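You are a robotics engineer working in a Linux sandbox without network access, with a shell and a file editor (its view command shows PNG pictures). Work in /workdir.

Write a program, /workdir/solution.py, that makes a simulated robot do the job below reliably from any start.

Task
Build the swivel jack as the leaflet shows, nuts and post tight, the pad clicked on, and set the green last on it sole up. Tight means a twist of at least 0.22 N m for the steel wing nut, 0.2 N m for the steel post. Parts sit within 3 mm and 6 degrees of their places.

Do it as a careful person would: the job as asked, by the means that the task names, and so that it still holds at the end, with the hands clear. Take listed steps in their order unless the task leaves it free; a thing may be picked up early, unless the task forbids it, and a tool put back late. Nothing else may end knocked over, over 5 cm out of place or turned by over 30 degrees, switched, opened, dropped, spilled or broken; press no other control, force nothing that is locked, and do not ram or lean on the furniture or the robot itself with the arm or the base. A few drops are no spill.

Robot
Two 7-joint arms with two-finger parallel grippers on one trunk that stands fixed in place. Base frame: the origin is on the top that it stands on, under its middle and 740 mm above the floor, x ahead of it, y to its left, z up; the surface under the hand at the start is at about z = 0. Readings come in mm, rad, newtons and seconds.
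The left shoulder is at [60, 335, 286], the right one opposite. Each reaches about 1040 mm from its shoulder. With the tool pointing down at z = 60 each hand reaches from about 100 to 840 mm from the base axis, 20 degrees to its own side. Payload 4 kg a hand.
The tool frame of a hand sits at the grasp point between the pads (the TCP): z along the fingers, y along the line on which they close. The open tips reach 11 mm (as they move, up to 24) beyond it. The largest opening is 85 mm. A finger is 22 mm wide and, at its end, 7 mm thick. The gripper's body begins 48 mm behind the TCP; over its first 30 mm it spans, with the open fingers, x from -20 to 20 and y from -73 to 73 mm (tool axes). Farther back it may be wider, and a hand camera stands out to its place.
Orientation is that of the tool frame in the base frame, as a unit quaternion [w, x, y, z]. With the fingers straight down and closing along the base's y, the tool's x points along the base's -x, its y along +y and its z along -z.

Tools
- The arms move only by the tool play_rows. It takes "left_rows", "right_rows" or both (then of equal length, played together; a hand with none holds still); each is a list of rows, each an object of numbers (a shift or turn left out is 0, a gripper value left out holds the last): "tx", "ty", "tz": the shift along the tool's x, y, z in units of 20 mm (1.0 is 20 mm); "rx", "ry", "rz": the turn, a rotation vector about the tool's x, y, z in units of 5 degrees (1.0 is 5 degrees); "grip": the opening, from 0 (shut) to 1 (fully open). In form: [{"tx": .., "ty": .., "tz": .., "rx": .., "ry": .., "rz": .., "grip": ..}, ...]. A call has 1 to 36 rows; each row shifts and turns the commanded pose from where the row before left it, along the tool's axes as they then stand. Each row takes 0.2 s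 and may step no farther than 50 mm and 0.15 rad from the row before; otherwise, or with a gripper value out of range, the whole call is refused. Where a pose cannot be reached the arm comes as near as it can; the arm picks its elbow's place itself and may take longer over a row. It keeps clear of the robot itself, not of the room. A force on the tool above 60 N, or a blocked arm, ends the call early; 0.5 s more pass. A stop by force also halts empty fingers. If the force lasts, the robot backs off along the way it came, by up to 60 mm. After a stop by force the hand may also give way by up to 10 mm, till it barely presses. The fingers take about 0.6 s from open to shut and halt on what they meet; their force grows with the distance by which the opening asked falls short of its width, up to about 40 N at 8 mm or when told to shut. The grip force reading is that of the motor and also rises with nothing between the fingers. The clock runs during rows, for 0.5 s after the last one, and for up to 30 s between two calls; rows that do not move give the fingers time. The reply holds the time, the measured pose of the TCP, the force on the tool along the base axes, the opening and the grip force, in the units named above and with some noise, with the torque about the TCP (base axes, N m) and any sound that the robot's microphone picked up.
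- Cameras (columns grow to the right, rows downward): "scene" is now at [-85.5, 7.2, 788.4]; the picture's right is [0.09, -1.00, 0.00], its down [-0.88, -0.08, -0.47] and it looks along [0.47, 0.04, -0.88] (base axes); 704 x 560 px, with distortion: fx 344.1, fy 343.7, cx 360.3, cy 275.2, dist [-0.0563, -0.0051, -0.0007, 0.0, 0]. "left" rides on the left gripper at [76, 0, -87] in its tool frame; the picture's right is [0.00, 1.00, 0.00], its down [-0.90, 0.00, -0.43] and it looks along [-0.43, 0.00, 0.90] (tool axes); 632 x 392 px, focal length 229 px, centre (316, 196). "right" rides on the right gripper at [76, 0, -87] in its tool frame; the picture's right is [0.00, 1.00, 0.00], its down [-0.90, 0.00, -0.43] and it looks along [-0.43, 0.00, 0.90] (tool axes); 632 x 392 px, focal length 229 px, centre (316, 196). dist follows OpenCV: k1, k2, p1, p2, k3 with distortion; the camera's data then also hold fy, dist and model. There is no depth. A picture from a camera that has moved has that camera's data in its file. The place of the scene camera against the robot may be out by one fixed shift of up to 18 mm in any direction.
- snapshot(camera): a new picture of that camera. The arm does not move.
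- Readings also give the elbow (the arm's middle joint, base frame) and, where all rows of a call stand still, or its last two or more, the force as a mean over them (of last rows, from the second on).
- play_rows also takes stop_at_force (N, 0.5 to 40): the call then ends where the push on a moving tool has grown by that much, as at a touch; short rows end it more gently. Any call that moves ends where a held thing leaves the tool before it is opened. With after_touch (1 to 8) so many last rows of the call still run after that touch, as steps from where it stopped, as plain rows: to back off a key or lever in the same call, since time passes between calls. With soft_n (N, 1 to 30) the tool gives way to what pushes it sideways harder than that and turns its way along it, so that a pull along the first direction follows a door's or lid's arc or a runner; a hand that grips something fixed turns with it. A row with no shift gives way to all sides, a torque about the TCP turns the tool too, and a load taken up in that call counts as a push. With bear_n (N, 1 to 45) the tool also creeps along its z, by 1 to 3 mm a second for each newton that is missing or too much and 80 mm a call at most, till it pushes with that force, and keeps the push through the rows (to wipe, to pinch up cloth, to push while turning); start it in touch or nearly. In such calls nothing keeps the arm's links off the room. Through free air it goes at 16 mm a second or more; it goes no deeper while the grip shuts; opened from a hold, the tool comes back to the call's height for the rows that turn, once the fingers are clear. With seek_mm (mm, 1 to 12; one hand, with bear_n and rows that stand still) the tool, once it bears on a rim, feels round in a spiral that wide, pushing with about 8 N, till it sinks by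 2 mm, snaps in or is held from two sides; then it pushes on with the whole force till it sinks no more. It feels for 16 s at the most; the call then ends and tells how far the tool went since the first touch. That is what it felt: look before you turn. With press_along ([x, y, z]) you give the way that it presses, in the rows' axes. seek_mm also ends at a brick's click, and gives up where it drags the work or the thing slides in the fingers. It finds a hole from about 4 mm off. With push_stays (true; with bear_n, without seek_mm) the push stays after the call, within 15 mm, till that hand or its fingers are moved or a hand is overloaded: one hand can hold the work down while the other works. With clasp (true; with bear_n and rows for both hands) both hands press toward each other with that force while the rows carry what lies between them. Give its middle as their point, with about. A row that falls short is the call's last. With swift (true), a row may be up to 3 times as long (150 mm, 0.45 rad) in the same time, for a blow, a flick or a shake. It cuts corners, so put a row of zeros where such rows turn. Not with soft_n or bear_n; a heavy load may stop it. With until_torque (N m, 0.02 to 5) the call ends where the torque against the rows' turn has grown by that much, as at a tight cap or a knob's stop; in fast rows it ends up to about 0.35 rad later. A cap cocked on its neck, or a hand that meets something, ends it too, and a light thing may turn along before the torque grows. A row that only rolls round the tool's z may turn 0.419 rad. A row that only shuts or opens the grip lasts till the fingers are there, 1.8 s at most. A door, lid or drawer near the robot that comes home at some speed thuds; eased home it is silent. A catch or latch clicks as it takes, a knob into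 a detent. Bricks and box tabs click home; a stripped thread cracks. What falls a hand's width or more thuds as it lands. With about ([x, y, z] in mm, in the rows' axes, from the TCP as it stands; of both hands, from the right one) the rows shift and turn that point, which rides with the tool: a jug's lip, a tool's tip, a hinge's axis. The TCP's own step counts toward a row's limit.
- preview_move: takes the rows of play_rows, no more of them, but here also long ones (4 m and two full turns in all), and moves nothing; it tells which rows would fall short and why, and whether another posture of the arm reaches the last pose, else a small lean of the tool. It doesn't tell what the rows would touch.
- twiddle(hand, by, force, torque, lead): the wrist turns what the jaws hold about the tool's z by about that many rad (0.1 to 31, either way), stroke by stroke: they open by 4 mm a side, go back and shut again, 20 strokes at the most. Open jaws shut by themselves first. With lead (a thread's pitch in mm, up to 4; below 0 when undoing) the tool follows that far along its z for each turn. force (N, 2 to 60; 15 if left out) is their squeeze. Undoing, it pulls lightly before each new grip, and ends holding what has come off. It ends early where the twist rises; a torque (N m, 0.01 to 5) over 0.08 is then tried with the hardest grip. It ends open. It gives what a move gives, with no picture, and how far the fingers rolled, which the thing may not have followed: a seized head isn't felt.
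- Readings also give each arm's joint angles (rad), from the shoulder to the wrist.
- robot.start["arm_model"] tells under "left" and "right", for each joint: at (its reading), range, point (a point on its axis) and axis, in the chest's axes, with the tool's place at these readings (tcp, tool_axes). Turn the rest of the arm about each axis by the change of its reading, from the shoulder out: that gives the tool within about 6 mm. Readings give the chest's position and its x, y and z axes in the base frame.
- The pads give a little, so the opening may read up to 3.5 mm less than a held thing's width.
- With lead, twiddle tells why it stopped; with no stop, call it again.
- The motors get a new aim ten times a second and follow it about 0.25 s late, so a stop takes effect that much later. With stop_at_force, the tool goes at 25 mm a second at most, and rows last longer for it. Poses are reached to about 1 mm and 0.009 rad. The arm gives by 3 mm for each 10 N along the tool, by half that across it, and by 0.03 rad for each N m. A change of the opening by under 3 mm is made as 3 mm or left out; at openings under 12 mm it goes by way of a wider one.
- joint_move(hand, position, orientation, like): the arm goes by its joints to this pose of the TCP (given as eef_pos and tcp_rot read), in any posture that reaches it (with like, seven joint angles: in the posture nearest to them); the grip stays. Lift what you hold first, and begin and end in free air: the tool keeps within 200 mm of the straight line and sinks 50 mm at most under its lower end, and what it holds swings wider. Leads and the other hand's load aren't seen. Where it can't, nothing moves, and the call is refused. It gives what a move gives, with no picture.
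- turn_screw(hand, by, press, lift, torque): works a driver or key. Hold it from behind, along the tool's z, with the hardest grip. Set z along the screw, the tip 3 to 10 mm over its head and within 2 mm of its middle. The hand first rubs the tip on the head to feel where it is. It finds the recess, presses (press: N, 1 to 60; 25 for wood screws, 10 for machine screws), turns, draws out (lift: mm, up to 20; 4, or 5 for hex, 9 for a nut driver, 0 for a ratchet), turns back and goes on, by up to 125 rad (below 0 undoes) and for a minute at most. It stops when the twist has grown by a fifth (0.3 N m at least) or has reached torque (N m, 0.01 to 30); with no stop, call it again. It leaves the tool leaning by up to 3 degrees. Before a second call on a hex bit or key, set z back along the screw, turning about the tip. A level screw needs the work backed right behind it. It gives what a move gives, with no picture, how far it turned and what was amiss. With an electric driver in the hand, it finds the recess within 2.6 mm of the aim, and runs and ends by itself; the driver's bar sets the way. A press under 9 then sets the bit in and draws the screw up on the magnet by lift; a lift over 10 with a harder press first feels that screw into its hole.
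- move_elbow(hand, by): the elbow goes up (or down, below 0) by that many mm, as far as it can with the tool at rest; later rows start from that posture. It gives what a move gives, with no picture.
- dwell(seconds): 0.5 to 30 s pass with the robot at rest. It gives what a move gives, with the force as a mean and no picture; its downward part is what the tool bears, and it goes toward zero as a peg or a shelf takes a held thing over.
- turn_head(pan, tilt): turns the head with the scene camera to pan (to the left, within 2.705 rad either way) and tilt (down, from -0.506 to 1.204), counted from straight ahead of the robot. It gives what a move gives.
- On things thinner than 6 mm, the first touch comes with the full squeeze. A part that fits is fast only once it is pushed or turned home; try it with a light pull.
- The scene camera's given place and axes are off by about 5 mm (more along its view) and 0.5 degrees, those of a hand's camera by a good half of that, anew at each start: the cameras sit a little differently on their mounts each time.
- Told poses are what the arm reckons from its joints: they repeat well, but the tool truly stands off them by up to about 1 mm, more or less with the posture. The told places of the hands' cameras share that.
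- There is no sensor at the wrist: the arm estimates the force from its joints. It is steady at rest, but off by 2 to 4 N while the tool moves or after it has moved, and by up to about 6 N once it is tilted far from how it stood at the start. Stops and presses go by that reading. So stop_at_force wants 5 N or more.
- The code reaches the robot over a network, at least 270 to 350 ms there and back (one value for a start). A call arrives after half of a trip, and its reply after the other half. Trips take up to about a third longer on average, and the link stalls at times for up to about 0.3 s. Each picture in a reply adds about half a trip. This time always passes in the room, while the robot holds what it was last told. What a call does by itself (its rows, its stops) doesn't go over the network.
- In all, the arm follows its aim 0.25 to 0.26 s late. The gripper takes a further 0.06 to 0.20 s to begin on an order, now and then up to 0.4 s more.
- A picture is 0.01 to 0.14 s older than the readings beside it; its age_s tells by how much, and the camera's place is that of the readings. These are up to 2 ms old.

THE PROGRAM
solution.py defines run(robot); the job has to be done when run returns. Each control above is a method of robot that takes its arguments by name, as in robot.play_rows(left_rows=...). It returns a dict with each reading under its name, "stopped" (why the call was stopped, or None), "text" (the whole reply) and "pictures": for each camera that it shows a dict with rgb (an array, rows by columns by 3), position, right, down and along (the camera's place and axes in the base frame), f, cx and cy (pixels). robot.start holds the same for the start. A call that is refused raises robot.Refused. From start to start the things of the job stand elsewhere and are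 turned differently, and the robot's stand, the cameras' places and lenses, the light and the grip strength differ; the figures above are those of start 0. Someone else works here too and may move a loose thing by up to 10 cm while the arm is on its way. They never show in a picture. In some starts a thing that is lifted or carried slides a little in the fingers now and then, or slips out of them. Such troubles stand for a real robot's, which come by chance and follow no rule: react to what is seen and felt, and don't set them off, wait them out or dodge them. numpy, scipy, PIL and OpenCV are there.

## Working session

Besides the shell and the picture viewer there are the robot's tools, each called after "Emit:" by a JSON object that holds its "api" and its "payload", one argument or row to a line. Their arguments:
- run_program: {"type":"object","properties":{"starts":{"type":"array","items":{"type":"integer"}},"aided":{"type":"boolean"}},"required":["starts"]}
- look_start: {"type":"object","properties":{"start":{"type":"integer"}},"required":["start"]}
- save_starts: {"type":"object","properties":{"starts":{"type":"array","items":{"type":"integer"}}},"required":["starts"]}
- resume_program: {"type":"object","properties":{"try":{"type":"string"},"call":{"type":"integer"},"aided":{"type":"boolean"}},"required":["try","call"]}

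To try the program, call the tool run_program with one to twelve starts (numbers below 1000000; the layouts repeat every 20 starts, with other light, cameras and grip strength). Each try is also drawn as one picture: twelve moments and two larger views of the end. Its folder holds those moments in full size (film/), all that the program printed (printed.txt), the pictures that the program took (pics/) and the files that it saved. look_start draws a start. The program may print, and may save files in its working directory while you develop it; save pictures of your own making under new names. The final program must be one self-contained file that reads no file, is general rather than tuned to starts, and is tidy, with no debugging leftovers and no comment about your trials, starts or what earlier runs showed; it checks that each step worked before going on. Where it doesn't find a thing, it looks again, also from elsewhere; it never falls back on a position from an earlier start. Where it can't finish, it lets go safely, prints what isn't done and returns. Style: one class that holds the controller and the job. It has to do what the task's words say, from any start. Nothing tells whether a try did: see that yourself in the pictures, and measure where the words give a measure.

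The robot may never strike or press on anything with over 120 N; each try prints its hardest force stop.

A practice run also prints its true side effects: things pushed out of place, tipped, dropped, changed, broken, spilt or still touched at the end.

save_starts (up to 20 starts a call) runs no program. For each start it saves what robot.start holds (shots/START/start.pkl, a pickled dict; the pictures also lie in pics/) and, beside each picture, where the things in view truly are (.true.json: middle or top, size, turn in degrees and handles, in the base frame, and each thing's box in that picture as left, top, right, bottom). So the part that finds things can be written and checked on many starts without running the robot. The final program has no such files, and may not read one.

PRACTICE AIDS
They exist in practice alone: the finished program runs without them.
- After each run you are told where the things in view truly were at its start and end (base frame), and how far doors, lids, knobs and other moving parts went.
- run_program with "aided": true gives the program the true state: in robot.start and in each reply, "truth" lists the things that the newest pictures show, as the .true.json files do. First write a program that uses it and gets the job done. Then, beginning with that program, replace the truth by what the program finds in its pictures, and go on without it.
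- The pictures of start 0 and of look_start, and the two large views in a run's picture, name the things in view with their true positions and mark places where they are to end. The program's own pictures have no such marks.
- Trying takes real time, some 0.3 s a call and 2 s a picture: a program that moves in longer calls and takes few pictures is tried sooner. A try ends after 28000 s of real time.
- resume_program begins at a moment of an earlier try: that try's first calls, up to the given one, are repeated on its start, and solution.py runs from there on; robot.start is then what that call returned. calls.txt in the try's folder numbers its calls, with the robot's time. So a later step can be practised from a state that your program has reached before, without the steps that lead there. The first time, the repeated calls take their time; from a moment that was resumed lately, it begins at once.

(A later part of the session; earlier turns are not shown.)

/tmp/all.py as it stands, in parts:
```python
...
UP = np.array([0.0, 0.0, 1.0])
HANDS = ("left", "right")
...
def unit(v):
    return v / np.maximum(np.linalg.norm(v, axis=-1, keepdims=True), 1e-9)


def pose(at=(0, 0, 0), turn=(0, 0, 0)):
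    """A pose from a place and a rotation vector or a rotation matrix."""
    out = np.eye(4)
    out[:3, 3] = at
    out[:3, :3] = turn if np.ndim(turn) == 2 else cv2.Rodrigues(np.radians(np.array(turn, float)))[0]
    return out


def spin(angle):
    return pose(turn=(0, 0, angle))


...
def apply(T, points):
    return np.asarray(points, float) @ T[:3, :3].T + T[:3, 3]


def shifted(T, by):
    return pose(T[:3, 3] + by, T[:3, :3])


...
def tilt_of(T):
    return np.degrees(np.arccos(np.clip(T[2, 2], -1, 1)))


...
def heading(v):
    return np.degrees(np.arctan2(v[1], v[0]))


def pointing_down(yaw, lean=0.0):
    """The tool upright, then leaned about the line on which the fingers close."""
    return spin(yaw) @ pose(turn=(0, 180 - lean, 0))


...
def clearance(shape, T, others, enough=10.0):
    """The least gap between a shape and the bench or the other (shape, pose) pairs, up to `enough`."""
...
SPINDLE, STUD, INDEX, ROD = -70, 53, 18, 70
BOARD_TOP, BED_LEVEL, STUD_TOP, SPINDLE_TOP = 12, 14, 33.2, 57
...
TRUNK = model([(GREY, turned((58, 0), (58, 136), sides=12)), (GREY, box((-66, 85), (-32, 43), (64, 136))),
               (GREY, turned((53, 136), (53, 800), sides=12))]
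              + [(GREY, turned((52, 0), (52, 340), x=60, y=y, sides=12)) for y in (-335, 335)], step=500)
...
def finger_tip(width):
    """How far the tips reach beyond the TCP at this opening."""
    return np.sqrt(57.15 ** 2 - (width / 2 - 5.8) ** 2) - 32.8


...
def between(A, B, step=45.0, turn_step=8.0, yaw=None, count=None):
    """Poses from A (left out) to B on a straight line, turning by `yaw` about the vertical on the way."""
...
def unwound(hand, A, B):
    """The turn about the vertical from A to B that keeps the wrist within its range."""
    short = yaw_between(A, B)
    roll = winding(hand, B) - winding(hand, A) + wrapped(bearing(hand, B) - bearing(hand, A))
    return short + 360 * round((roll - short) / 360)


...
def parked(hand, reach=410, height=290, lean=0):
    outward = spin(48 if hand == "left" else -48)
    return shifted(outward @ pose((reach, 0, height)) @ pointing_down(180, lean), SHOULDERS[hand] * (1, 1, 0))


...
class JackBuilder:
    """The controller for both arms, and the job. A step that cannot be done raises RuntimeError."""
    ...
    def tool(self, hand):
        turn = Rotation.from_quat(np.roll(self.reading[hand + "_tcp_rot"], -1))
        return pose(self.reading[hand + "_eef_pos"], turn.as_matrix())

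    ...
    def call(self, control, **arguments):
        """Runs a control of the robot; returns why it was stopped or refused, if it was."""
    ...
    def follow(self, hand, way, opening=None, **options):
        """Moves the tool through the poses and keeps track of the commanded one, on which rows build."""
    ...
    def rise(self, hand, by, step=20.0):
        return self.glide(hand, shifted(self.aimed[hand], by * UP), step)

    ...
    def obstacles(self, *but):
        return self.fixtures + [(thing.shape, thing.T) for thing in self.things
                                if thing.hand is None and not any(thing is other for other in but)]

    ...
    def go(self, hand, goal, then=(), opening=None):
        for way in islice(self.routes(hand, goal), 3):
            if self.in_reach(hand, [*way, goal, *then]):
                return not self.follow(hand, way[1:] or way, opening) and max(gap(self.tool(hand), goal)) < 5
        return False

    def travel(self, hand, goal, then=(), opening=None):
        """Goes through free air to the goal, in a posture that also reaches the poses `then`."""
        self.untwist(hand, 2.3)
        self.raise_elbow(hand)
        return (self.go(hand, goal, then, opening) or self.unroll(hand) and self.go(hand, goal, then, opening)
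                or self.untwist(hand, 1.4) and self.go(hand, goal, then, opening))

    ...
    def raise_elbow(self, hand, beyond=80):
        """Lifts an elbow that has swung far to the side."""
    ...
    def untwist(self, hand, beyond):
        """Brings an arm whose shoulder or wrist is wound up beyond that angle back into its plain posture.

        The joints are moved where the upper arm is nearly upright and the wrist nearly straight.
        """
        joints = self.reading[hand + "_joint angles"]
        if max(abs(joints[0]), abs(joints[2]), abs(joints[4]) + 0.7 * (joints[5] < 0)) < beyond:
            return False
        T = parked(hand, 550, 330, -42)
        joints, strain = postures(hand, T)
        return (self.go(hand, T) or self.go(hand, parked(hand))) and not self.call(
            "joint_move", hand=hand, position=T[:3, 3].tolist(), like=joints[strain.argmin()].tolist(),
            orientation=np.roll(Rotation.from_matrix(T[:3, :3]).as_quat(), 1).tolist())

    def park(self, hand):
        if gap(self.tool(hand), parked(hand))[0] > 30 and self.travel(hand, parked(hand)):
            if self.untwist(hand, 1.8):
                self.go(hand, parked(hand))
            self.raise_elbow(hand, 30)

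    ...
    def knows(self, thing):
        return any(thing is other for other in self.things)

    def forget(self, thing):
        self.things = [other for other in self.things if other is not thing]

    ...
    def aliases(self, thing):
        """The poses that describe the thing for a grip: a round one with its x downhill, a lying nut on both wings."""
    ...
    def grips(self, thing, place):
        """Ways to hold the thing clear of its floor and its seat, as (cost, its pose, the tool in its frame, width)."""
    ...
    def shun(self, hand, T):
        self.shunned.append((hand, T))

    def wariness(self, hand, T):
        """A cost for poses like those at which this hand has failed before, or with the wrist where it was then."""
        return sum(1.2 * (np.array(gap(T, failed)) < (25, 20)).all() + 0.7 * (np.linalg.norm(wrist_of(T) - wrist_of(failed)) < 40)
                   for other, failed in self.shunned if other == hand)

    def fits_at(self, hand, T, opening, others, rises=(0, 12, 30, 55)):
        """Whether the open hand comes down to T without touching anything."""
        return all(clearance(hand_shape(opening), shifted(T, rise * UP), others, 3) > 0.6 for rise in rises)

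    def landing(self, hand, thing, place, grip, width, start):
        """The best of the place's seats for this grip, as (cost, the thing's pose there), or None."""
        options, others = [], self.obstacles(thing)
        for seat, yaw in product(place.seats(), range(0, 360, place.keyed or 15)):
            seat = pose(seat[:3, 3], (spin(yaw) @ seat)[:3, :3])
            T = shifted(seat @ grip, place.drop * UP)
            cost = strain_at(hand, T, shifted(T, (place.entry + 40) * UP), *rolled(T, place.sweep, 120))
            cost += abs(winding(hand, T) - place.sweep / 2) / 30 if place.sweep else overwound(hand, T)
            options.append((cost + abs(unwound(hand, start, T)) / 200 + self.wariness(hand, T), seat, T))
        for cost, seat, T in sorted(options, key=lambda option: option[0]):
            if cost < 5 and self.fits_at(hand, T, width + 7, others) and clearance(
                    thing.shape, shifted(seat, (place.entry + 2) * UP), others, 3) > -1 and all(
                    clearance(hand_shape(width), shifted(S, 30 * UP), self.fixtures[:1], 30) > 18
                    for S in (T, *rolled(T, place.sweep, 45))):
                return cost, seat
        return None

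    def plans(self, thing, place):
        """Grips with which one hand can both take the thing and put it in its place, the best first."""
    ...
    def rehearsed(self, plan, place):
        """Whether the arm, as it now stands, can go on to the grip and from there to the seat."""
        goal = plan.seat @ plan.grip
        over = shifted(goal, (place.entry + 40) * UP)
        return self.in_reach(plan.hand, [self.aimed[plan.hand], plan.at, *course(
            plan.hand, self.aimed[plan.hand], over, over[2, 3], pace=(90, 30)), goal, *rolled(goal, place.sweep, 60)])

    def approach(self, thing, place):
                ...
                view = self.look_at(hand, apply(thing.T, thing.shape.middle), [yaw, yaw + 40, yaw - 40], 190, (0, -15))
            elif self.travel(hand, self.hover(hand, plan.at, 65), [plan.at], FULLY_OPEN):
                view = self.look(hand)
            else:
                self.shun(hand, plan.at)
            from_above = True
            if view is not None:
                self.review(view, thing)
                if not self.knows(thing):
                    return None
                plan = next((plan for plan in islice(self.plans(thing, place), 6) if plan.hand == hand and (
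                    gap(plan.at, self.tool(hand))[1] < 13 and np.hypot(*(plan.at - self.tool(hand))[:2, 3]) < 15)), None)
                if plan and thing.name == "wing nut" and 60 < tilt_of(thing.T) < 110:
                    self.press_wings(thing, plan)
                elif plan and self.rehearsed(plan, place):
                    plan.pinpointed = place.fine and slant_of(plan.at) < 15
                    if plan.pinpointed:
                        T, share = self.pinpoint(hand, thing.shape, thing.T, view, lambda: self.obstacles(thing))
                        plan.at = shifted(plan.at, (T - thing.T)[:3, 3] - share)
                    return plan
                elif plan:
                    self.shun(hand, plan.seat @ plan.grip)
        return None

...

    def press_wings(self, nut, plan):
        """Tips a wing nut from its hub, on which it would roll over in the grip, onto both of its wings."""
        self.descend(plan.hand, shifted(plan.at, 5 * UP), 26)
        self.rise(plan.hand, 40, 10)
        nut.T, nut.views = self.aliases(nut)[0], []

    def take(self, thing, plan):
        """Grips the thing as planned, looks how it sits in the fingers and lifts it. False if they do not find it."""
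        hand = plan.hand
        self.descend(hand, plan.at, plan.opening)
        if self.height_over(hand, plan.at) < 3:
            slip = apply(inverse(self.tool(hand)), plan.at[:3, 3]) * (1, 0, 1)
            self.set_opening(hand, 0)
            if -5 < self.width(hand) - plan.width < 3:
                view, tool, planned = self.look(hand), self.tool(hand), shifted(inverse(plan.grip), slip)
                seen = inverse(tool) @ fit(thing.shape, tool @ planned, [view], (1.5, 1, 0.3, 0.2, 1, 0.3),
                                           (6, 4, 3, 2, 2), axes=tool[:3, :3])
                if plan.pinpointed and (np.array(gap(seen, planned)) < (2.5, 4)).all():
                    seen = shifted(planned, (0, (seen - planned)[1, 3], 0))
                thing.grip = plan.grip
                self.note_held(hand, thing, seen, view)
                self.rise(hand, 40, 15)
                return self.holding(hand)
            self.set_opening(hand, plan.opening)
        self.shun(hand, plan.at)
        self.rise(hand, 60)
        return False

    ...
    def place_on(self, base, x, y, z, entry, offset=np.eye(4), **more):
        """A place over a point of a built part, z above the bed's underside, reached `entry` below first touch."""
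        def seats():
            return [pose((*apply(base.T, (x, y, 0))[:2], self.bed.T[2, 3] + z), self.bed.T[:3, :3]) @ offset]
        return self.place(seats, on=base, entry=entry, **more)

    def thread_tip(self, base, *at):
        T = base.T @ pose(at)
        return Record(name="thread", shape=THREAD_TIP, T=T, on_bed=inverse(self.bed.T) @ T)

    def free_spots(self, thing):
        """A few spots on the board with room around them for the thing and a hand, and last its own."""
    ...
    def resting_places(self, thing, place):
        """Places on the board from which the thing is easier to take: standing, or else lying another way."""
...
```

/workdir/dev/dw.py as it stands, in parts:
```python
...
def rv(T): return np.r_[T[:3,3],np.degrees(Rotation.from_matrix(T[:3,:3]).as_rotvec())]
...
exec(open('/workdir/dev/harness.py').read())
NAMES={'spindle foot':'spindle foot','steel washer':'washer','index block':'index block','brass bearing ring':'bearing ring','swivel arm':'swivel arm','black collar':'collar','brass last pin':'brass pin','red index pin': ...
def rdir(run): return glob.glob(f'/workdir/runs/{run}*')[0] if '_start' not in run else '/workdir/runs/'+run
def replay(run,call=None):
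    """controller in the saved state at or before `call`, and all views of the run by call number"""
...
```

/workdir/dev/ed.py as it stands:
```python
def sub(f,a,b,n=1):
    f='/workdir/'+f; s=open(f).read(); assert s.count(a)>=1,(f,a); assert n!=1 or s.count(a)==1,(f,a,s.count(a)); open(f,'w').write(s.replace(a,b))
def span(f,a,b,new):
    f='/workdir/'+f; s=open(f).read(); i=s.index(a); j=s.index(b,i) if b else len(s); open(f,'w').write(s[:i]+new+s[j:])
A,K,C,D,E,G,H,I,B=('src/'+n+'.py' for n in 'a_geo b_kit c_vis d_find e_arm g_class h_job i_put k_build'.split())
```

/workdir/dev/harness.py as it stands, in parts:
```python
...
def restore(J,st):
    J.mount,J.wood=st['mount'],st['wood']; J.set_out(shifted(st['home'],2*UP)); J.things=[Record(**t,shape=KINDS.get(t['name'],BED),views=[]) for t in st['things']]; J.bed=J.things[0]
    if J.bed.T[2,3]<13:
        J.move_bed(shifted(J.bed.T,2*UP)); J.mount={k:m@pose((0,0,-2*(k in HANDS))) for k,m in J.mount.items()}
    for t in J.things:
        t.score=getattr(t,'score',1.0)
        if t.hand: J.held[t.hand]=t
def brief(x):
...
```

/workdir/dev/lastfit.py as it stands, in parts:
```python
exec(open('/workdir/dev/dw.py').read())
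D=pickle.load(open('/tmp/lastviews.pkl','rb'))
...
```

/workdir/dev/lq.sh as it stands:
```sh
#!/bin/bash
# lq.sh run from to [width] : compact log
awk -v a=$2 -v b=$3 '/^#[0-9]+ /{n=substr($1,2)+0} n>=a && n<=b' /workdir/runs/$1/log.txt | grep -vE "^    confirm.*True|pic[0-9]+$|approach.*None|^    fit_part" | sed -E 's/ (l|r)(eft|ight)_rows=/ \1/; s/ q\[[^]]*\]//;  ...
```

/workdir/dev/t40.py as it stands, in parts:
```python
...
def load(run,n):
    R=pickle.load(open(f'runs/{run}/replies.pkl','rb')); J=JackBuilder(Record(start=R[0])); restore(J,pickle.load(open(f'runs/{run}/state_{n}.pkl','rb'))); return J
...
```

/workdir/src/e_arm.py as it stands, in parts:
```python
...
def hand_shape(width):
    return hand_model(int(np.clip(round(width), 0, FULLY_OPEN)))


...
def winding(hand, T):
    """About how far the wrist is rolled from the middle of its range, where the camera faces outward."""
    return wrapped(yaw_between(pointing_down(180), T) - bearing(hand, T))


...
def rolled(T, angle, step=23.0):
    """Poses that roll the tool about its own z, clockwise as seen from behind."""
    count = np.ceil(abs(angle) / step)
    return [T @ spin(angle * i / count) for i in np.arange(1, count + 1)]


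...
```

View /workdir/view/a.png

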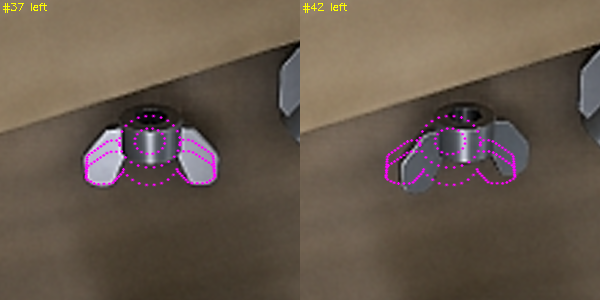

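```bash
cd /workdir; cat > /tmp/t.py <<'E'
exec(open('/workdir/dev/dw.py').read())
for run in ('020_start31','020_start33','020_start38','020_start36'):
    J,V=replay(run,999); J.aimed={h:J.tool(h) for h in HANDS}
    stud=J.thread_tip(J.bed,SPINDLE,-STUD,STUD_TOP); place=J.place_on(stud,0,0,24,9,slant=1,sweep=180,drop=7.5,fix=J.screw_on)
    print(run,J.bed.T[:3,3],stud.T[:3,3])
    for t in J.things:
        if t.name=='wing nut':
            print(' ',rv(t.T),t.built,'grips',len(list(J.grips(t,place))),'plans',[brief(p) for p in islice(J.plans(t,place),1)])
            print('  spots',np.round(J.free_spots(t))[:,:2].tolist())
            for pl in J.resting_places(t,place):
                print('   rest',len(pl.seats()),round(tilt_of(pl.seats()[0])),len(list(J.grips(t,pl))),[brief(p) for p in islice(J.plans(t,pl),1)])
E
python3 /tmp/t.py; grep -E "approach|shift|FAILED|shun|go " runs/020_start31/log.txt | cut -c1-200 | sed -n 1,12p
```

```text
020_start31 [250.9 212.7  14.1] [197.9 282.7  47.3]
  [265.7  -4.6  20.3  42.  100.7 100.7] False grips 0 plans []
  spots [[266.0, 3.0], [416.0, 303.0], [356.0, 33.0], [416.0, 393.0], [273.0, 3.0]]
   rest 16 24 2 []
   rest 16 36 4 ['<plan right c6.6 at[280.8  10.4  38.3] lean90 slant29 open56>']
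   rest 15 121 6 ['<plan right c1.5 at[278.8   8.4  36.7] lean114 slant5 open56>']
020_start33 [301.1 113.   14. ] [248.1 183.   47.2]
  [ 226.1 -132.5   12.    -0.     0.    92.2] True grips 2 plans ['<plan right c2.3 at[ 226.1 -132.5   40.3] lean0 slant0 open56>']
  spots [[376.0, -97.0], [466.0, 293.0], [436.0, -37.0], [256.0, -217.0], [226.0, -133.0]]
   rest 23 0 62 ['<plan right c1.5 at[ 226.1 -132.5   40.3] lean0 slant0 open56>']
020_start38 [300.4 113.2  14. ] [247.4 183.2  47.2]
  [373.5 -96.3  12.    0.   -0.   61.3] True grips 2 plans ['<plan left c2.2 at[373.5 -96.3  40.3] lean0 slant0 open56>']
  spots [[255.0, -97.0], [375.0, -97.0], [465.0, 293.0], [465.0, 383.0], [373.0, -96.0]]
   rest 30 0 62 ['<plan left c1.2 at[373.5 -96.3  40.3] lean0 slant0 open56>']
020_start36 [301.2  12.9  13.9] [248.2  82.8  47.1]
    approach <wing nut [238.3  -3.   20.3  90.    1.3   1.3] s0.40> . -> None 
    approach <wing nut [238.3  -3.   20.3  90.    1.3   1.3] s0.40> . -> None 
    approach <wing nut [238.6  -7.7  24.3 121.    1.2   0.7] s0.44> . -> <plan left c6.2 at[239.  -23.9  38.3] lean90 slant31 open56> 
    shun right [197.9 282.7  66.4 109.6 142.7   0.1] -> None 
    shun right [197.9 282.7  66.4 109.6 142.7   0.1] -> None 
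    approach <wing nut [237.2 -56.   12.1   0.    0.  118.5] s0.36> . -> None 
    approach <wing nut [201.   29.9  20.3  23.  101.3  88.3] s0.30> . -> None 
    shun left [ 208.2   37.2   37.9 -166.3   68.9    0. ] -> None 
    shift <wing nut [258.3  -5.4  20.3  22.9 101.3  88.3] s0.30> -> None 
    approach <wing nut [236.7 -55.7  12.1  -0.    0.  118.8] s0.40> . -> None 
    approach <wing nut [258.9  -5.4  20.3  21.9 101.9  89.2] s0.30> . -> None 
    shun left [ 266.1    2.    37.9 -166.3   68.9    0. ] -> None 
```

```bash
cd /workdir; dev/lq.sh 020_start31 52 66 330 | grep -v confirm; python3 - <<'E'
import glob,json
for n in range(20):
    for f in glob.glob(f'/workdir/shots/{n}/pics/*scene.true.json'):
        p=[t for t in json.load(open(f))['things'] if t['name']=='brass last pin']
        if p: print(n,(round(p[0]['centre'][0]-187),round(p[0]['centre'][1]+190)),end=' ')
E
grep -E "^#5[0-9] " runs/020_start31/log.txt | grep -o "q\[.*\]" | tail -3
```

```text
#52 t102 l19 p[246.1,-50.7,70.4] F[1.3,-2.7,0.8] Mz0.22 w38.0 
#53 t103 l3 p[245.5,-51.3,40.6] F[1.1,-2.4,2.3] Mz0.22 w38.0 
#54 t105 l6 sf=6 p[246.1,-51.1,35.1] F[1.3,-2.3,3.3] Mz0.16 w38.0 
 lower h=0.7 of 4 off(tool) [0.4 -0.2]
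 set_down left . [245.8 -51.1 34.4 32.9 -122.7 16.7] -> True 
#55 t106 l1 p[246.0,-51.0,35.0] F[1.2,-2.0,2.6] Mz0.14 w46.9 
#56 t108 l3 p[246.4,-50.2,77.3] F[1.7,-2.5,-0.3] Mz0.02 w46.9 
#57 t112 move_elbow hand=left by=205.7850824931337 p[245.9,-50.4,77.0] F[1.4,-1.8,0.3] Mz0.09 w46.9 
#59 t120 l32 p[331.3,640.9,286.1] F[0.3,-3.4,-1.0] Mz0.15 w46.9 
#61 t124 r14 p[230.1,-61.0,104.5] F[0.9,1.4,-1.6] Mz-0.02 w85.1 
#63.7 preview_move {'right_rows': 11} right hand would fall short: row 7 (row 7: the arm would meet the other arm; short by 10.0 mm and 0.035 rad; another posture of the arm reaches the last pose)
 shun right [197.9 282.7 66.4 109.6 142.7 0.1] -> None 
#65 t128 r1 p[237.4,-56.3,104.4] F[0.7,0.2,-0.5] Mz-0.08 w85.1 
0 (251, 63) 1 (251, 213) 2 (301, 113) 3 (301, 113) 4 (251, 163) 5 (251, 163) 6 (301, 113) 7 (301, 113) 8 (251, 113) 9 (251, 63) 10 (251, 213) 11 (251, 213) 12 (301, 113) 13 (301, 113) 14 (251, 163) 15 (301, 113) 16 (301, 13) 17 (301, 163) 18 (301, 113) 19 (251, 163) q[-0.1, 1.5, -1.3, 1.7, 0.5, 1.0, 1.4]
q[0.4, 0.9, -0.3, 1.7, -0.7, 1.1, 2.5]
q[-0.0, 0.5, 1.3, 1.6, -0.5, 1.4, 0.5]
```

```bash
cd /workdir; cat > /tmp/t.py <<'E'
exec(open('/workdir/dev/dw.py').read())
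import re
T=pose((197.9,282.7,66.4),(109.6,142.7,0.1))
for z in (0,30,49): print(z,[round(clearance(hand_shape(38),shifted(S,z*UP),[(TRUNK,np.eye(4))],60)) for S in (T,*rolled(T,180,30))], winding('right',T), heading(T[:3,0]))
E
python3 /tmp/t.py; grep -h "would fall short" runs/01[5-9]*/log.txt runs/020*/log.txt | grep -oE "row [0-9]+: [a-z ]*" | sed -E 's/row [0-9]+: //' | sort | uniq -c; grep -c "other arm" runs/01[5-9]*/log.txt runs/020*/log.txt | grep -v ":0"; grep -h -A1 "other arm" runs/020_start31/log.txt | cut -c1-200;  sed -n 110,165p src/e_arm.py
```

```text
0 [19, 26, 25, 29, 35, 29, 31] 27.489644135600713 104.94822991246602
30 [19, 26, 25, 29, 35, 29, 31] 27.489644135600713 104.94822991246602
49 [19, 26, 25, 29, 35, 29, 31] 27.489644135600713 104.94822991246602
    263 joint 
     12 the arm would meet the other arm
      8 the arm would meet the robot
runs/015_start1/log.txt:2
runs/017_start21/log.txt:2
runs/019_start32/log.txt:6
runs/020_start31/log.txt:2
#63 c0.7 preview_move {'right_rows': 11} right hand would fall short: row 7 (row 7: the arm would meet the other arm; short by 10.0 mm and 0.035 rad; another posture of the arm reaches the last pose)
    shun right [197.9 282.7  66.4 109.6 142.7   0.1] -> None 
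--
#67 c0.6 preview_move {'right_rows': 11} right hand would fall short: row 7 (row 7: the arm would meet the other arm; short by 21.0 mm and 0.087 rad; another posture of the arm reaches the last pose)
    shun right [197.9 282.7  66.4 109.6 142.7   0.1] -> None 
    return [pose(A[:3, 3] + t * shift, (spin(t * yaw) @ A @ pose(turn=t * rest))[:3, :3])
            for t in np.arange(1, count + 1) / count]


def unwound(hand, A, B):
    """The turn about the vertical from A to B that keeps the wrist within its range."""
    short = yaw_between(A, B)
    roll = winding(hand, B) - winding(hand, A) + wrapped(bearing(hand, B) - bearing(hand, A))
    return short + 360 * round((roll - short) / 360)


def upright(T):
    return twisted(T, 0, tip_over(T[:3, 2], -UP), T[:3, 3])


def course(hand, start, goal, height=0.0, detour=0.0, pace=(45.0, 8.0), erect=True):
    """A way up to the height, across and down again. Far moves are best made erect, so that the wrist can't flip."""
    high = [shifted(T, max(0, height - T[2, 3]) * UP) for T in (start, goal)]
    far, turn = gap(start, goal)
    level = [upright(T) if erect and slant_of(T) > 25 and (far > 150 or turn > 30) else T for T in high]
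    outward = unit((start[:3, 3] + goal[:3, 3] - 2 * SHOULDERS[hand]) * (1, 1, 0) + (150, 0, 0))
    middle = [shifted(between(*level, yaw=unwound(hand, *level), count=2)[0], detour * outward)] * (detour > 0)
    corners, way = [start, high[0], level[0], *middle, level[1], high[1], goal], [start]
    for A, B in zip(corners, corners[1:]):
        if max(gap(A, B)) > 0.01:
            way += between(A, B, *pace, unwound(hand, A, B))
    return way


def rolled(T, angle, step=23.0):
    """Poses that roll the tool about its own z, clockwise as seen from behind."""
    count = np.ceil(abs(angle) / step)
    return [T @ spin(angle * i / count) for i in np.arange(1, count + 1)]


def part_way(A, B, share):
    return A @ pose(share * (inverse(A) @ B)[:3, 3], share * turn_between(A, B))


def rows_through(poses):
    """The rows of play_rows that lead from the first pose through the others."""
    steps = [np.r_[(inverse(A) @ B)[:3, 3] / 20, turn_between(A, B) / 5] for A, B in zip(poses, poses[1:])]
    return [dict(zip(("tx", "ty", "tz", "rx", "ry", "rz"), step.round(5).tolist())) for step in steps]


def parked(hand, reach=410, height=290, lean=0):
    outward = spin(48 if hand == "left" else -48)
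    return shifted(outward @ pose((reach, 0, height)) @ pointing_down(180, lean), SHOULDERS[hand] * (1, 1, 0))


def viewing(point, yaw, lean, distance):
    """The tool's pose from which its camera sees the point well clear of the fingers."""
    T = pointing_down(yaw, lean)
    return shifted(T, point - apply(T, CAMERA + distance * unit(np.array([-0.25, 0.0, 1.0]))))
```

```bash
cd /workdir; for r in 015_start1 017_start21 019_start32; do grep -h -A1 "other arm" runs/$r/log.txt | grep -v '^--' | sed -E 's/preview_move//; s/would fall short: row [0-9]+//; s/the arm would meet//; s/another posture.*//' | cut -c1-130; done; grep -E "approach <wing.*plan" runs/017_start21/log.txt | cut -c1-200 | head -3; python3 - <<'E'
import pickle
for r,ks in (('020_start31',(61,)),('020_start30',(117,268)),('017_start21',(136,143))):
    R=pickle.load(open(f'/workdir/runs/{r}/replies.pkl','rb'))
    for k in ks:
        while not(isinstance(R[k],dict) and 'left_elbow' in R[k]): k-=1
        print(r,k,R[k]['left_eef_pos'],R[k]['left_elbow'],R[k]['right_elbow'],R[k]['left_joint angles'])
E
```

```text
#150 c0.2  {'right_rows': 21} right hand , 19, 20 (row 18:  the other arm; short by 35.0 mm and 0.0 rad; no clear posture reaches 
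#151 c0.1  {'right_rows': 21} right hand , 19, 20 (row 18:  the other arm; short by 35.0 mm and 0.0 rad; no clear posture reaches 
#153 t249 c0  right_rows=12 p[198.0, 284.0, 118.4] F[0.1, -0.5, -0.2] M[0.13, 0.05, 0.09] w37.8 g42.8 q[1.6, 1.0, 0.6, 1.0, -0.5, 
#152 c0.2  {'right_rows': 23} right hand , 20, 21, 22 (row 19:  the other arm; short by 24.0 mm and 0.0 rad; no clear posture reac
#153 c0.2  {'right_rows': 23} right hand , 20, 21, 22 (row 19:  the other arm; short by 24.0 mm and 0.0 rad; no clear posture reac
#155 t270 c0  right_rows=12 p[199.0, 280.1, 110.9] F[0.3, -1.1, -1.8] M[0.19, 0.1, 0.01] w38.0 g45.8 q[1.6, 1.0, 0.7, 1.1, -0.6, 1
#518 c0.0  {'left_rows': 20} left hand  (row 13:  the other arm; short by 10.0 mm and 0.017 rad; 
#519 c0.0  {'left_rows': 21} left hand  (row 14:  the other arm; short by 9.0 mm and 0.017 rad; 
#520 c0.0  {'left_rows': 21} left hand  (row 14:  the other arm; short by 10.0 mm and 0.017 rad; 
    shun left [ 435.1  107.2   39.  -128.9 -113.3  -13.6] -> None 
#539 c0.2  {'left_rows': 11} left hand  (row 11:  the other arm; short by 34.0 mm and 0.0 rad; 
    shun left [301.5 119.9  75.3 127.3 127.3  -0. ] -> None 
#543 c0.3  {'left_rows': 11} left hand , 11 (row 10:  the other arm; short by 4.0 mm and 0.087 rad; no clear posture reaches the l
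    shun left [301.5 124.   77.8 114.1 114.  -24.2] -> None 
#548 c0.4  {'left_rows': 11} left hand  (row 11:  the other arm; short by 44.0 mm and 0.0 rad; 
    shun left [301.5 119.9  75.3 127.3 127.3  -0. ] -> None 
    approach <wing nut [306.4   6.9  20.3  88.9 -15.8  14. ] s0.51> . -> <plan left c5.8 at[306.1 -10.6  34.9] lean90 slant0 open56> 
    approach <wing nut [324.2 -57.5  12.1  -0.   -0.   19.1] s0.42> . -> <plan right c5.2 at[324.5 -57.4  40.4] lean0 slant0 open56> 
    approach <wing nut [ 280.3 -160.    20.3   91.8    6.8   36.3] s0.34> . -> <plan right c6.8 at[ 288.4 -175.6   34.9] lean90 slant0 open56> 
020_start31 61 [331.2, 640.5, 286.2] [266.1, 340.2, 651.9] [135.1, -201.1, 679.3] [0.0, 0.497, 1.321, 1.632, -0.49, 1.405, 0.541]
020_start30 117 [335.0, 639.9, 289.6] [124.8, 425.1, 690.9] [182.1, -136.9, 639.0] [-0.927, 0.278, -0.103, 1.59, 0.028, 1.276, -0.019]
020_start30 268 [334.5, 638.8, 290.6] [150.0, 399.9, 690.9] [135.9, -210.9, 681.8] [-0.609, 0.269, 0.314, 1.606, -0.087, 1.278, 0.103]
017_start21 134 [335.2, 639.7, 289.6] [131.0, 416.0, 692.1] [169.9, -172.7, 660.8] [-0.831, 0.269, 0.026, 1.6, -0.014, 1.265, 0.023]
017_start21 141 [335.3, 639.6, 289.5] [131.0, 416.0, 692.1] [134.0, -136.1, 652.0] [-0.831, 0.269, 0.026, 1.6, -0.014, 1.265, 0.023]
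```

View /workdir/runs/020_start31/film.png

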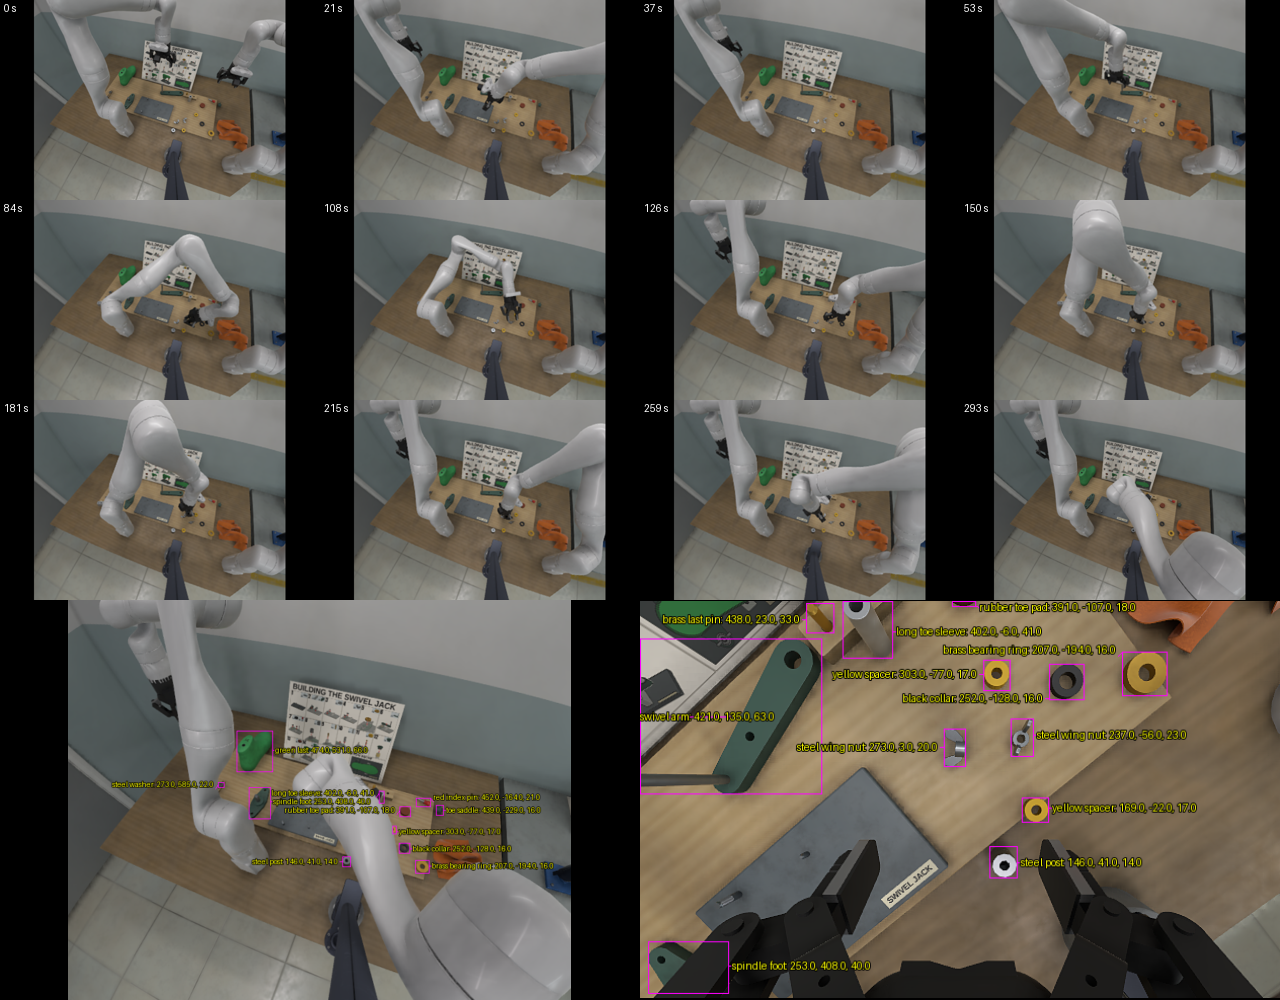

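```bash
cd /workdir; dev/lq.sh 019_start32 505 560 150 | grep -vE "confirm|refit|regard" | head -50
```

```text
#505.0 preview_move {'right_rows': 20} right hand would fall short: row 14,15,16,17,18 (row 14: joint 1 at its end (1 is at the shoulder); short by 20
#506.0 preview_move {'right_rows': 29} right hand would fall short: row 28 (row 28: joint 1 at its end (1 is at the shoulder); short by 30.0 mm and 0.
#507.0 preview_move {'right_rows': 29} right hand would fall short: row 28 (row 28: joint 1 at its end (1 is at the shoulder); short by 31.0 mm and 0.
#508.0 preview_move {'right_rows': 33} right hand would fall short: row 32 (row 32: joint 1 at its end (1 is at the shoulder); short by 29.0 mm and 0.
#509.0 preview_move {'right_rows': 29} right hand would fall short: row 28 (row 28: joint 1 at its end (1 is at the shoulder); short by 30.0 mm and 0.
#510.0 preview_move {'right_rows': 29} right hand would fall short: row 28 (row 28: joint 1 at its end (1 is at the shoulder); short by 31.0 mm and 0.
#511.0 preview_move {'right_rows': 33} right hand would fall short: row 32 (row 32: joint 1 at its end (1 is at the shoulder); short by 29.0 mm and 0.
#512.0 preview_move {'right_rows': 35} right hand would fall short: row 24,25,26,27,28 (row 24: joint 1 at its end (1 is at the shoulder); short by 16
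#513.0 preview_move {'right_rows': 35} right hand would fall short: row 24,25,26,27,28 (row 24: joint 1 at its end (1 is at the shoulder); short by 22
#514.0 preview_move {'right_rows': 20} right hand would fall short: row 14,15,16,17,18 (row 14: joint 1 at its end (1 is at the shoulder); short by 20
#515.0 preview_move {'right_rows': 29} right hand would fall short: row 28 (row 28: joint 1 at its end (1 is at the shoulder); short by 30.0 mm and 0.
#516.0 preview_move {'right_rows': 29} right hand would fall short: row 28 (row 28: joint 1 at its end (1 is at the shoulder); short by 31.0 mm and 0.
#517.0 preview_move {'right_rows': 33} right hand would fall short: row 32 (row 32: joint 1 at its end (1 is at the shoulder); short by 29.0 mm and 0.
#518.0 preview_move {'left_rows': 20} left hand would fall short: row 13 (row 13: the arm would meet the other arm; short by 10.0 mm and 0.017 rad; an
#519.0 preview_move {'left_rows': 21} left hand would fall short: row 14 (row 14: the arm would meet the other arm; short by 9.0 mm and 0.017 rad; ano
#520.0 preview_move {'left_rows': 21} left hand would fall short: row 14 (row 14: the arm would meet the other arm; short by 10.0 mm and 0.017 rad; an
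 shun left [435.1 107.2 39. -128.9 -113.3 -13.6] -> None 
#521.3 preview_move {'right_rows': 35} right hand would fall short: row 24,25,26,27,28 (row 24: joint 1 at its end (1 is at the shoulder); short by 16
#522.0 preview_move {'right_rows': 35} right hand would fall short: row 24,25,26,27,28 (row 24: joint 1 at its end (1 is at the shoulder); short by 22
#523.0 preview_move {'right_rows': 20} right hand would fall short: row 14,15,16,17,18 (row 14: joint 1 at its end (1 is at the shoulder); short by 20
#524.0 preview_move {'right_rows': 29} right hand would fall short: row 28 (row 28: joint 1 at its end (1 is at the shoulder); short by 30.0 mm and 0.
#525.0 preview_move {'right_rows': 29} right hand would fall short: row 28 (row 28: joint 1 at its end (1 is at the shoulder); short by 31.0 mm and 0.
#526.0 preview_move {'right_rows': 33} right hand would fall short: row 32 (row 32: joint 1 at its end (1 is at the shoulder); short by 29.0 mm and 0.
#527.0 preview_move {'right_rows': 29} right hand would fall short: row 28 (row 28: joint 1 at its end (1 is at the shoulder); short by 30.0 mm and 0.
#528.0 preview_move {'right_rows': 29} right hand would fall short: row 28 (row 28: joint 1 at its end (1 is at the shoulder); short by 31.0 mm and 0.
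#529.0 preview_move {'right_rows': 33} right hand would fall short: row 32 (row 32: joint 1 at its end (1 is at the shoulder); short by 29.0 mm and 0.
#530.0 preview_move {'right_rows': 35} right hand would fall short: row 24,25,26,27,28 (row 24: joint 1 at its end (1 is at the shoulder); short by 16
#531.0 preview_move {'right_rows': 35} right hand would fall short: row 24,25,26,27,28 (row 24: joint 1 at its end (1 is at the shoulder); short by 22
#532.0 preview_move {'right_rows': 20} right hand would fall short: row 14,15,16,17,18 (row 14: joint 1 at its end (1 is at the shoulder); short by 20
#533.0 preview_move {'right_rows': 29} right hand would fall short: row 28 (row 28: joint 1 at its end (1 is at the shoulder); short by 30.0 mm and 0.
#534.0 preview_move {'right_rows': 29} right hand would fall short: row 28 (row 28: joint 1 at its end (1 is at the shoulder); short by 31.0 mm and 0.
#535.0 preview_move {'right_rows': 33} right hand would fall short: row 32 (row 32: joint 1 at its end (1 is at the shoulder); short by 29.0 mm and 0.
#537 t929 l24 p[432.8,109.6,101.2] F[-1.2,-0.2,1.2] Mz-0.01 w85.3 
#539.2 preview_move {'left_rows': 11} left hand would fall short: row 11 (row 11: the arm would meet the other arm; short by 34.0 mm and 0.0 rad; anot
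 shun left [301.5 119.9 75.3 127.3 127.3 -0. ] -> None 
#541 t934 l3 p[434.3,105.1,103.9] F[-0.6,-1.0,0.9] Mz-0.17 w85.3 
#543.3 preview_move {'left_rows': 11} left hand would fall short: row 10,11 (row 10: the arm would meet the other arm; short by 4.0 mm and 0.087 rad; 
 shun left [301.5 124. 77.8 114.1 114. -24.2] -> None 
#544 t938 c1 move_elbow hand=left by=144.22823404455426 p[434.2,105.1,104.0] F[-0.4,-1.4,0.9] Mz-0.12 w85.3 left hand out of reach,approached as far a
#546 t940 l4 p[435.1,109.5,102.7] F[-0.6,-0.8,1.2] Mz0.22 w85.3 
#548.4 preview_move {'left_rows': 11} left hand would fall short: row 11 (row 11: the arm would meet the other arm; short by 44.0 mm and 0.0 rad; anot
 shun left [301.5 119.9 75.3 127.3 127.3 -0. ] -> None 
#549 t944 move_elbow hand=left by=199.58879061671578 p[435.6,109.4,102.5] F[-0.4,0.2,-0.4] Mz0.02 w85.3 left hand out of reach,approached as far as th
#551 t951 l24 p[334.6,638.5,289.9] F[-0.7,-0.8,1.2] Mz0.08 w85.3 
#552.0 preview_move {'right_rows': 35} right hand would fall short: row 24,25,26,27,28 (row 24: joint 1 at its end (1 is at the shoulder); short by 16
#553.0 preview_move {'right_rows': 35} right hand would fall short: row 24,25,26,27,28 (row 24: joint 1 at its end (1 is at the shoulder); short by 22
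#554.0 preview_move {'right_rows': 20} right hand would fall short: row 14,15,16,17,18 (row 14: joint 1 at its end (1 is at the shoulder); short by 20
#555.0 preview_move {'right_rows': 29} right hand would fall short: row 28 (row 28: joint 1 at its end (1 is at the shoulder); short by 30.0 mm and 0.
#556.0 preview_move {'right_rows': 29} right hand would fall short: row 28 (row 28: joint 1 at its end (1 is at the shoulder); short by 31.0 mm and 0.
#557.0 preview_move {'right_rows': 33} right hand would fall short: row 32 (row 32: joint 1 at its end (1 is at the shoulder); short by 29.0 mm and 0.
```

```bash
cd /workdir; grep -vE "preview_move|confirm|refit|regard|pic[0-9]" runs/019_start32/log.txt | awk '/^#[0-9]+ /{n=substr($1,2)+0} n>=470 && n<=640' | grep -E "right|untwist|=====" | sed -E 's/ F\[[^]]*\] M\[[^]]*\]//; s/ g[0-9.]+//' | cut -c1-170 | head -40; for f in runs/01[79]*/log.txt; do echo -n "$(grep -c 'joint 1 at' $f) "; done
```

```text
#488 t888 c0  right_rows=10 p[120.4, -191.8, 92.7] w85.3 q[-1.1, -0.6, -2.1, 2.4, -0.4, 0.9, 1.0] 
    approach <bearing ring [ 117.3 -190.5   -0.     0.     0.     2.3] s0.43> . -> <plan right c2.8 at[ 117.3 -189.9   27.1] lean24 slant24 open58> 
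#491 t893 c0  right_rows=15 stop_at_force=9 p[119.0, -190.3, 28.1] w58.3 q[-1.3, -0.8, -2.3, 2.4, -0.6, 0.6, 1.1] 
#492 t896 c0  right_rows=1 p[118.9, -190.2, 28.1] w39.2 q[-1.3, -0.8, -2.3, 2.4, -0.6, 0.6, 1.1] 
#494 t897 c0  right_rows=3 p[118.5, -190.6, 68.3] w39.2 q[-1.2, -0.7, -2.2, 2.4, -0.5, 0.8, 1.0] 
    take <bearing ring [ 117.3 -190.5   -0.     0.     0.     2.3] s0.43> <plan right c2.8 at[ 117.3 -189.9   27.1] lean24 slant24 open58> -> True 
#496 t901 c0  right_rows=10 p[299.5, 183.7, 145.7] w39.2 q[-1.5, -0.9, -2.4, 1.2, -0.2, 1.2, 1.5] 
#498 t903 c0  right_rows=3 p[300.0, 183.2, 112.8] w39.2 q[-1.5, -1.0, -2.4, 1.2, -0.2, 1.1, 1.5] 
#499 t906 c0  right_rows=15 stop_at_force=9 p[300.9, 183.9, 70.5] w39.2 q[-1.5, -1.0, -2.4, 1.3, -0.2, 1.1, 1.5] 
    slide_in right . [300.3 183.5  70.2  40.4 150.9  -8.7] -> True 
#500 t908 c0  right_rows=1 p[300.9, 183.8, 69.5] w48.1 q[-1.5, -1.0, -2.4, 1.3, -0.2, 1.1, 1.5] 
#501 t910 c0  right_rows=5 p[300.8, 183.2, 154.7] w48.1 q[-1.5, -0.9, -2.4, 1.2, -0.1, 1.2, 1.5] 
    seated <bearing ring [301.3 184.1  42.2  -0.   -0.   60. ] s0.43> right [301.3 183.8  42.2  -0.   -0.   60. ] -> True 
===== fit_part bearing ring done at call 502 t 909.6
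#559 t957 c0  right_rows=13 p[434.9, 107.3, 104.5] w85.3 q[-2.0, -0.8, -2.5, 1.5, -0.8, 0.9, 1.2] 
    approach <swivel arm [427.1  45.4  12.    0.   -0.   82.5] s0.41> . -> <plan right c2.8 at[435.2 106.7  38.9] lean12 slant12 open53.5> 
#562 t962 c0  right_rows=15 stop_at_force=9 p[434.9, 105.2, 39.5] w54.0 q[-2.0, -0.9, -2.5, 1.6, -0.9, 0.8, 1.3] 
#563 t963 c0  right_rows=1 p[435.3, 105.6, 39.8] w35.9 q[-2.0, -0.9, -2.5, 1.6, -0.9, 0.8, 1.3] 
#565 t965 c0  right_rows=3 p[434.8, 106.1, 79.4] w35.9 q[-2.0, -0.8, -2.5, 1.5, -0.8, 0.9, 1.3] 
    take <swivel arm [427.1  45.4  12.    0.   -0.   82.5] s0.41> <plan right c2.8 at[435.2 106.7  38.9] lean12 slant12 open53.5> -> True 
#573 t976 c0  right_rows=36 p[310.3, 122.5, 144.5] w35.9 q[-1.5, -1.1, -1.7, 1.3, -0.9, 1.6, -1.8] 
#574 t977 c0  right_rows=2 p[303.1, 123.7, 144.9] w35.9 q[-1.5, -1.2, -1.7, 1.3, -1.0, 1.7, -2.0] 
#576 t979 c0  right_rows=3 p[302.3, 123.2, 110.8] w35.9 q[-1.5, -1.2, -1.7, 1.3, -1.0, 1.6, -2.0] 
#577 t982 c0  right_rows=12 stop_at_force=9 p[302.2, 123.3, 78.6] w35.9 q[-1.5, -1.2, -1.8, 1.3, -1.0, 1.6, -2.0] 
    slide_in right . [ 302.3  123.5   77.4  120.8 -121.2   11.9] -> True 
#578 t984 c0  right_rows=1 p[302.2, 123.5, 77.2] w45.6 q[-1.5, -1.2, -1.8, 1.3, -1.0, 1.6, -2.0] 
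#579 t985 c0  right_rows=4 p[301.9, 123.3, 153.6] w45.6 q[-1.5, -1.1, -1.7, 1.2, -0.9, 1.7, -2.0] 
    seated <swivel arm [301.4 183.3  50.1   0.   -0.  -90. ] s0.41> right [301.4 183.2  50.1  -0.   -0.  -90.1] -> True 
===== fit_part swivel arm done at call 580 t 985.3
#581 t990 c0 move_elbow hand=right by=137.77782842419379 p[302.4, 123.8, 153.8] w45.6 q[-1.9, -0.8, -2.9, 1.3, -0.0, 1.3, -2.6] 
#583 t994 c0  right_rows=15 p[471.7, -347.2, 88.8] w85.3 q[-2.8, -0.6, -2.4, 1.9, -0.6, 0.8, -0.9] 
#592 t999 c0  right_rows=9 p[420.4, -303.1, 155.1] w85.3 q[-2.2, -0.3, -2.3, 2.2, -0.0, 0.5, -0.8] 
#595 t1002 c0  right_rows=5 p[323.0, -271.1, 103.1] w85.3 q[-2.5, -0.3, -2.5, 2.3, -0.4, 0.6, -0.7] 
    approach <collar [ 323.2 -271.4   12.1   -0.    -0.     4.3] s0.48> . -> <plan right c1.2 at[ 323.2 -271.4   37.6] lean0 slant0 open50> 
#598 t1008 c0  right_rows=15 stop_at_force=9 p[323.0, -270.9, 38.0] w50.5 q[-2.6, -0.6, -2.6, 2.4, -0.9, 0.4, -0.3] 
#599 t1010 c0  right_rows=1 p[323.0, -270.8, 38.2] w32.1 q[-2.6, -0.6, -2.6, 2.4, -0.9, 0.4, -0.3] 
#601 t1012 c0  right_rows=3 p[323.0, -271.7, 77.8] w32.1 q[-2.4, -0.5, -2.4, 2.4, -0.7, 0.5, -0.4] 
    take <collar [ 323.2 -271.4   12.1   -0.    -0.     4.3] s0.48> <plan right c1.2 at[ 323.2 -271.4   37.6] lean0 slant0 open50> -> True 
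#605 t1019 c0  right_rows=23 p[427.7, -743.3, 331.2] w32.1 q[-1.8, 0.4, -1.2, 1.9, 0.9, 0.6, -0.8] 
#606 t1023 c0 joint_move hand=right p[428.0, -743.8, 329.9] w32.1 q[-0.9, 0.2, -0.0, 1.9, -0.0, 0.4, 0.0] 
0 0 0 0 2 7 2 0 1 10 0 0 86 0 8 0 0 0 0 7 
```

```bash
cd /workdir; python3 - <<'E'
exec(open('/workdir/dev/ed.py').read())
span(I,'    def press_wings','    def take','''    def press_wings(self, hand, nut):
        """Tips a wing nut from its hub, on which it would roll over in the grip, onto both of its wings."""
        T = self.aliases(nut)[0]
        outward = unit(T[:3, 2] * (1, 1, 0))
        spot = apply(T, (0, 1.8, 17)) + 11 * outward + finger_tip(22) * UP
        ends = [shifted(pointing_down(heading(outward) + turn), spot) for turn in (0, 180)]
        for end in sorted(ends, key=lambda end: abs(winding(hand, end))):
            over, near, touch = (shifted(end, z * UP - 4 * outward) for z in (45, 14, 5))
            if self.fits_at(hand, end, 22, self.obstacles(nut)) and self.travel(hand, over, [end], 22):
                self.follow(hand, between(self.aimed[hand], near, 5) + between(near, touch, 2) + between(touch, end, 2),
                            stop_at_force=9)
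                self.rise(hand, 40, 10)
                nut.T, nut.views = T, []
                return True
        return False

''')
sub(H,'''                if plan and thing.name == "wing nut" and 60 < tilt_of(thing.T) < 110:
                    self.press_wings(thing, plan)
                elif plan and self.rehearsed(plan, place):
''','''                if plan and self.rehearsed(plan, place):
''')
sub(H,'''                elif plan:
                    self.shun(hand, plan.seat @ plan.grip)''','''                if plan:
                    self.shun(hand, plan.seat @ plan.grip)''')
sub(H,'''                if not self.knows(thing):
                    return None
                plan = next((plan for''','''                if not self.knows(thing):
                    return None
                if thing.name == "wing nut" and 60 < tilt_of(thing.T) < 110:
                    if not self.press_wings(hand, thing):
                        return None
                    continue
                plan = next((plan for''')
sub(H,'''            options.append((cost + abs(unwound(hand, start, T)) / 200 + self.wariness(hand, T), seat, T))
        for cost, seat, T in sorted(options, key=lambda option: option[0]):
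            if cost < 5 and self.fits_at(''','''            cost += abs(unwound(hand, start, T)) / 200
            options += [(cost + self.wariness(hand, T), seat, T)] * int(cost < 5)
        for cost, seat, T in sorted(options, key=lambda option: option[0]):
            if self.fits_at(''')
sub(E,'''def parked(hand, reach=410, height=290, lean=0):
    outward = spin(48 if hand == "left" else -48)''','''def parked(hand, reach=410, height=290, lean=0, aside=48):
    outward = spin(aside if hand == "left" else -aside)''')
sub(G,'''        return (self.go(hand, T) or self.go(hand, parked(hand))) and not self.call(''','''        return any(self.go(hand, S) for S in (T, *(parked(hand, aside=aside) for aside in (48, 20, -5)))) and not self.call(''')
sub(G,'''self.raise_elbow(hand, 30)''','''self.raise_elbow(hand, 10)''')
E
cat > /tmp/t.py <<'E'
exec(open('/workdir/dev/dw.py').read())
for n in range(20):
    st=pickle.load(open(f'shots/{n}/start.pkl','rb')); J=JackBuilder(Record(start=st)); restore(J,pickle.load(open(f'states/state_{n}.pkl','rb')))
    for t in J.things:
        if t.name in('index block','spindle foot','washer'): J.forget(t)
    out=[]
    for y,t in zip((-STUD,STUD),[t for t in J.things if t.name=='wing nut']):
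        stud=J.thread_tip(J.bed,SPINDLE,y,STUD_TOP); place=J.place_on(stud,0,0,24,9,slant=1,sweep=180,drop=7.5,fix=J.screw_on); t0=time.time()
        for pl in chain([place],J.resting_places(t,place)):
            p=next(J.plans(t,pl),None)
            if p: break
        out.append(f"{t.T[:3,3].round()} t{tilt_of(t.T):.0f} "+(f"rest{tilt_of(pl.seats()[0]):.0f} "+brief(p)[6:16]+brief(p)[-24:] if p else 'NONE')+f' {time.time()-t0:.0f}s')
    print(n,' | '.join(out),flush=True)
E
timeout 570 python3 /tmp/t.py
```

```text
0 [ 352. -340.   20.] t90 rest36 left c7.2 ] lean90 slant29 open56> 2s | [ 184. -111.   20.] t90 rest36 right c7.7] lean90 slant29 open56> 2s
1 [310.   9.  20.] t90 rest36 left c6.8 ] lean90 slant29 open56> 2s | [ 284. -156.   20.] t90 rest36 right c7.4] lean90 slant29 open56> 2s
2 [ 275. -158.   20.] t90 rest24 left c10.8] lean90 slant29 open56> 2s | [316. -68.  20.] t90 rest24 left c9.3 ] lean90 slant29 open56> 2s
3 [ 228. -157.   20.] t90 rest24 left c9.4 ] lean90 slant29 open56> 2s | [227. -88.  20.] t90 rest36 left c7.0 ] lean90 slant29 open56> 2s
4 [272. -96.  20.] t90 rest36 right c7.1] lean90 slant29 open56> 1s | [235. -21.  20.] t90 rest24 left c9.4 ] lean90 slant29 open56> 2s
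5 [200. -68.  20.] t90 rest36 right c7.2] lean90 slant29 open56> 1s | [132.  13.   8.] t90 NONE 5s
6 [207.  28.   8.] t90 NONE 5s | [ 346. -269.   20.] t90 rest121 left c2.9 ] lean114 slant5 open56> 5sTraceback (most recent call last):
  File "/tmp/t.py", line 3, in <module>
    st=pickle.load(open(f'shots/{n}/start.pkl','rb')); J=JackBuilder(Record(start=st)); restore(J,pickle.load(open(f'states/state_{n}.pkl','rb')))
                                                                                                              ~~~~^^^^^^^^^^^^^^^^^^^^^^^^^^^^^^
FileNotFoundError: [Errno 2] No such file or directory: 'states/state_7.pkl'
```

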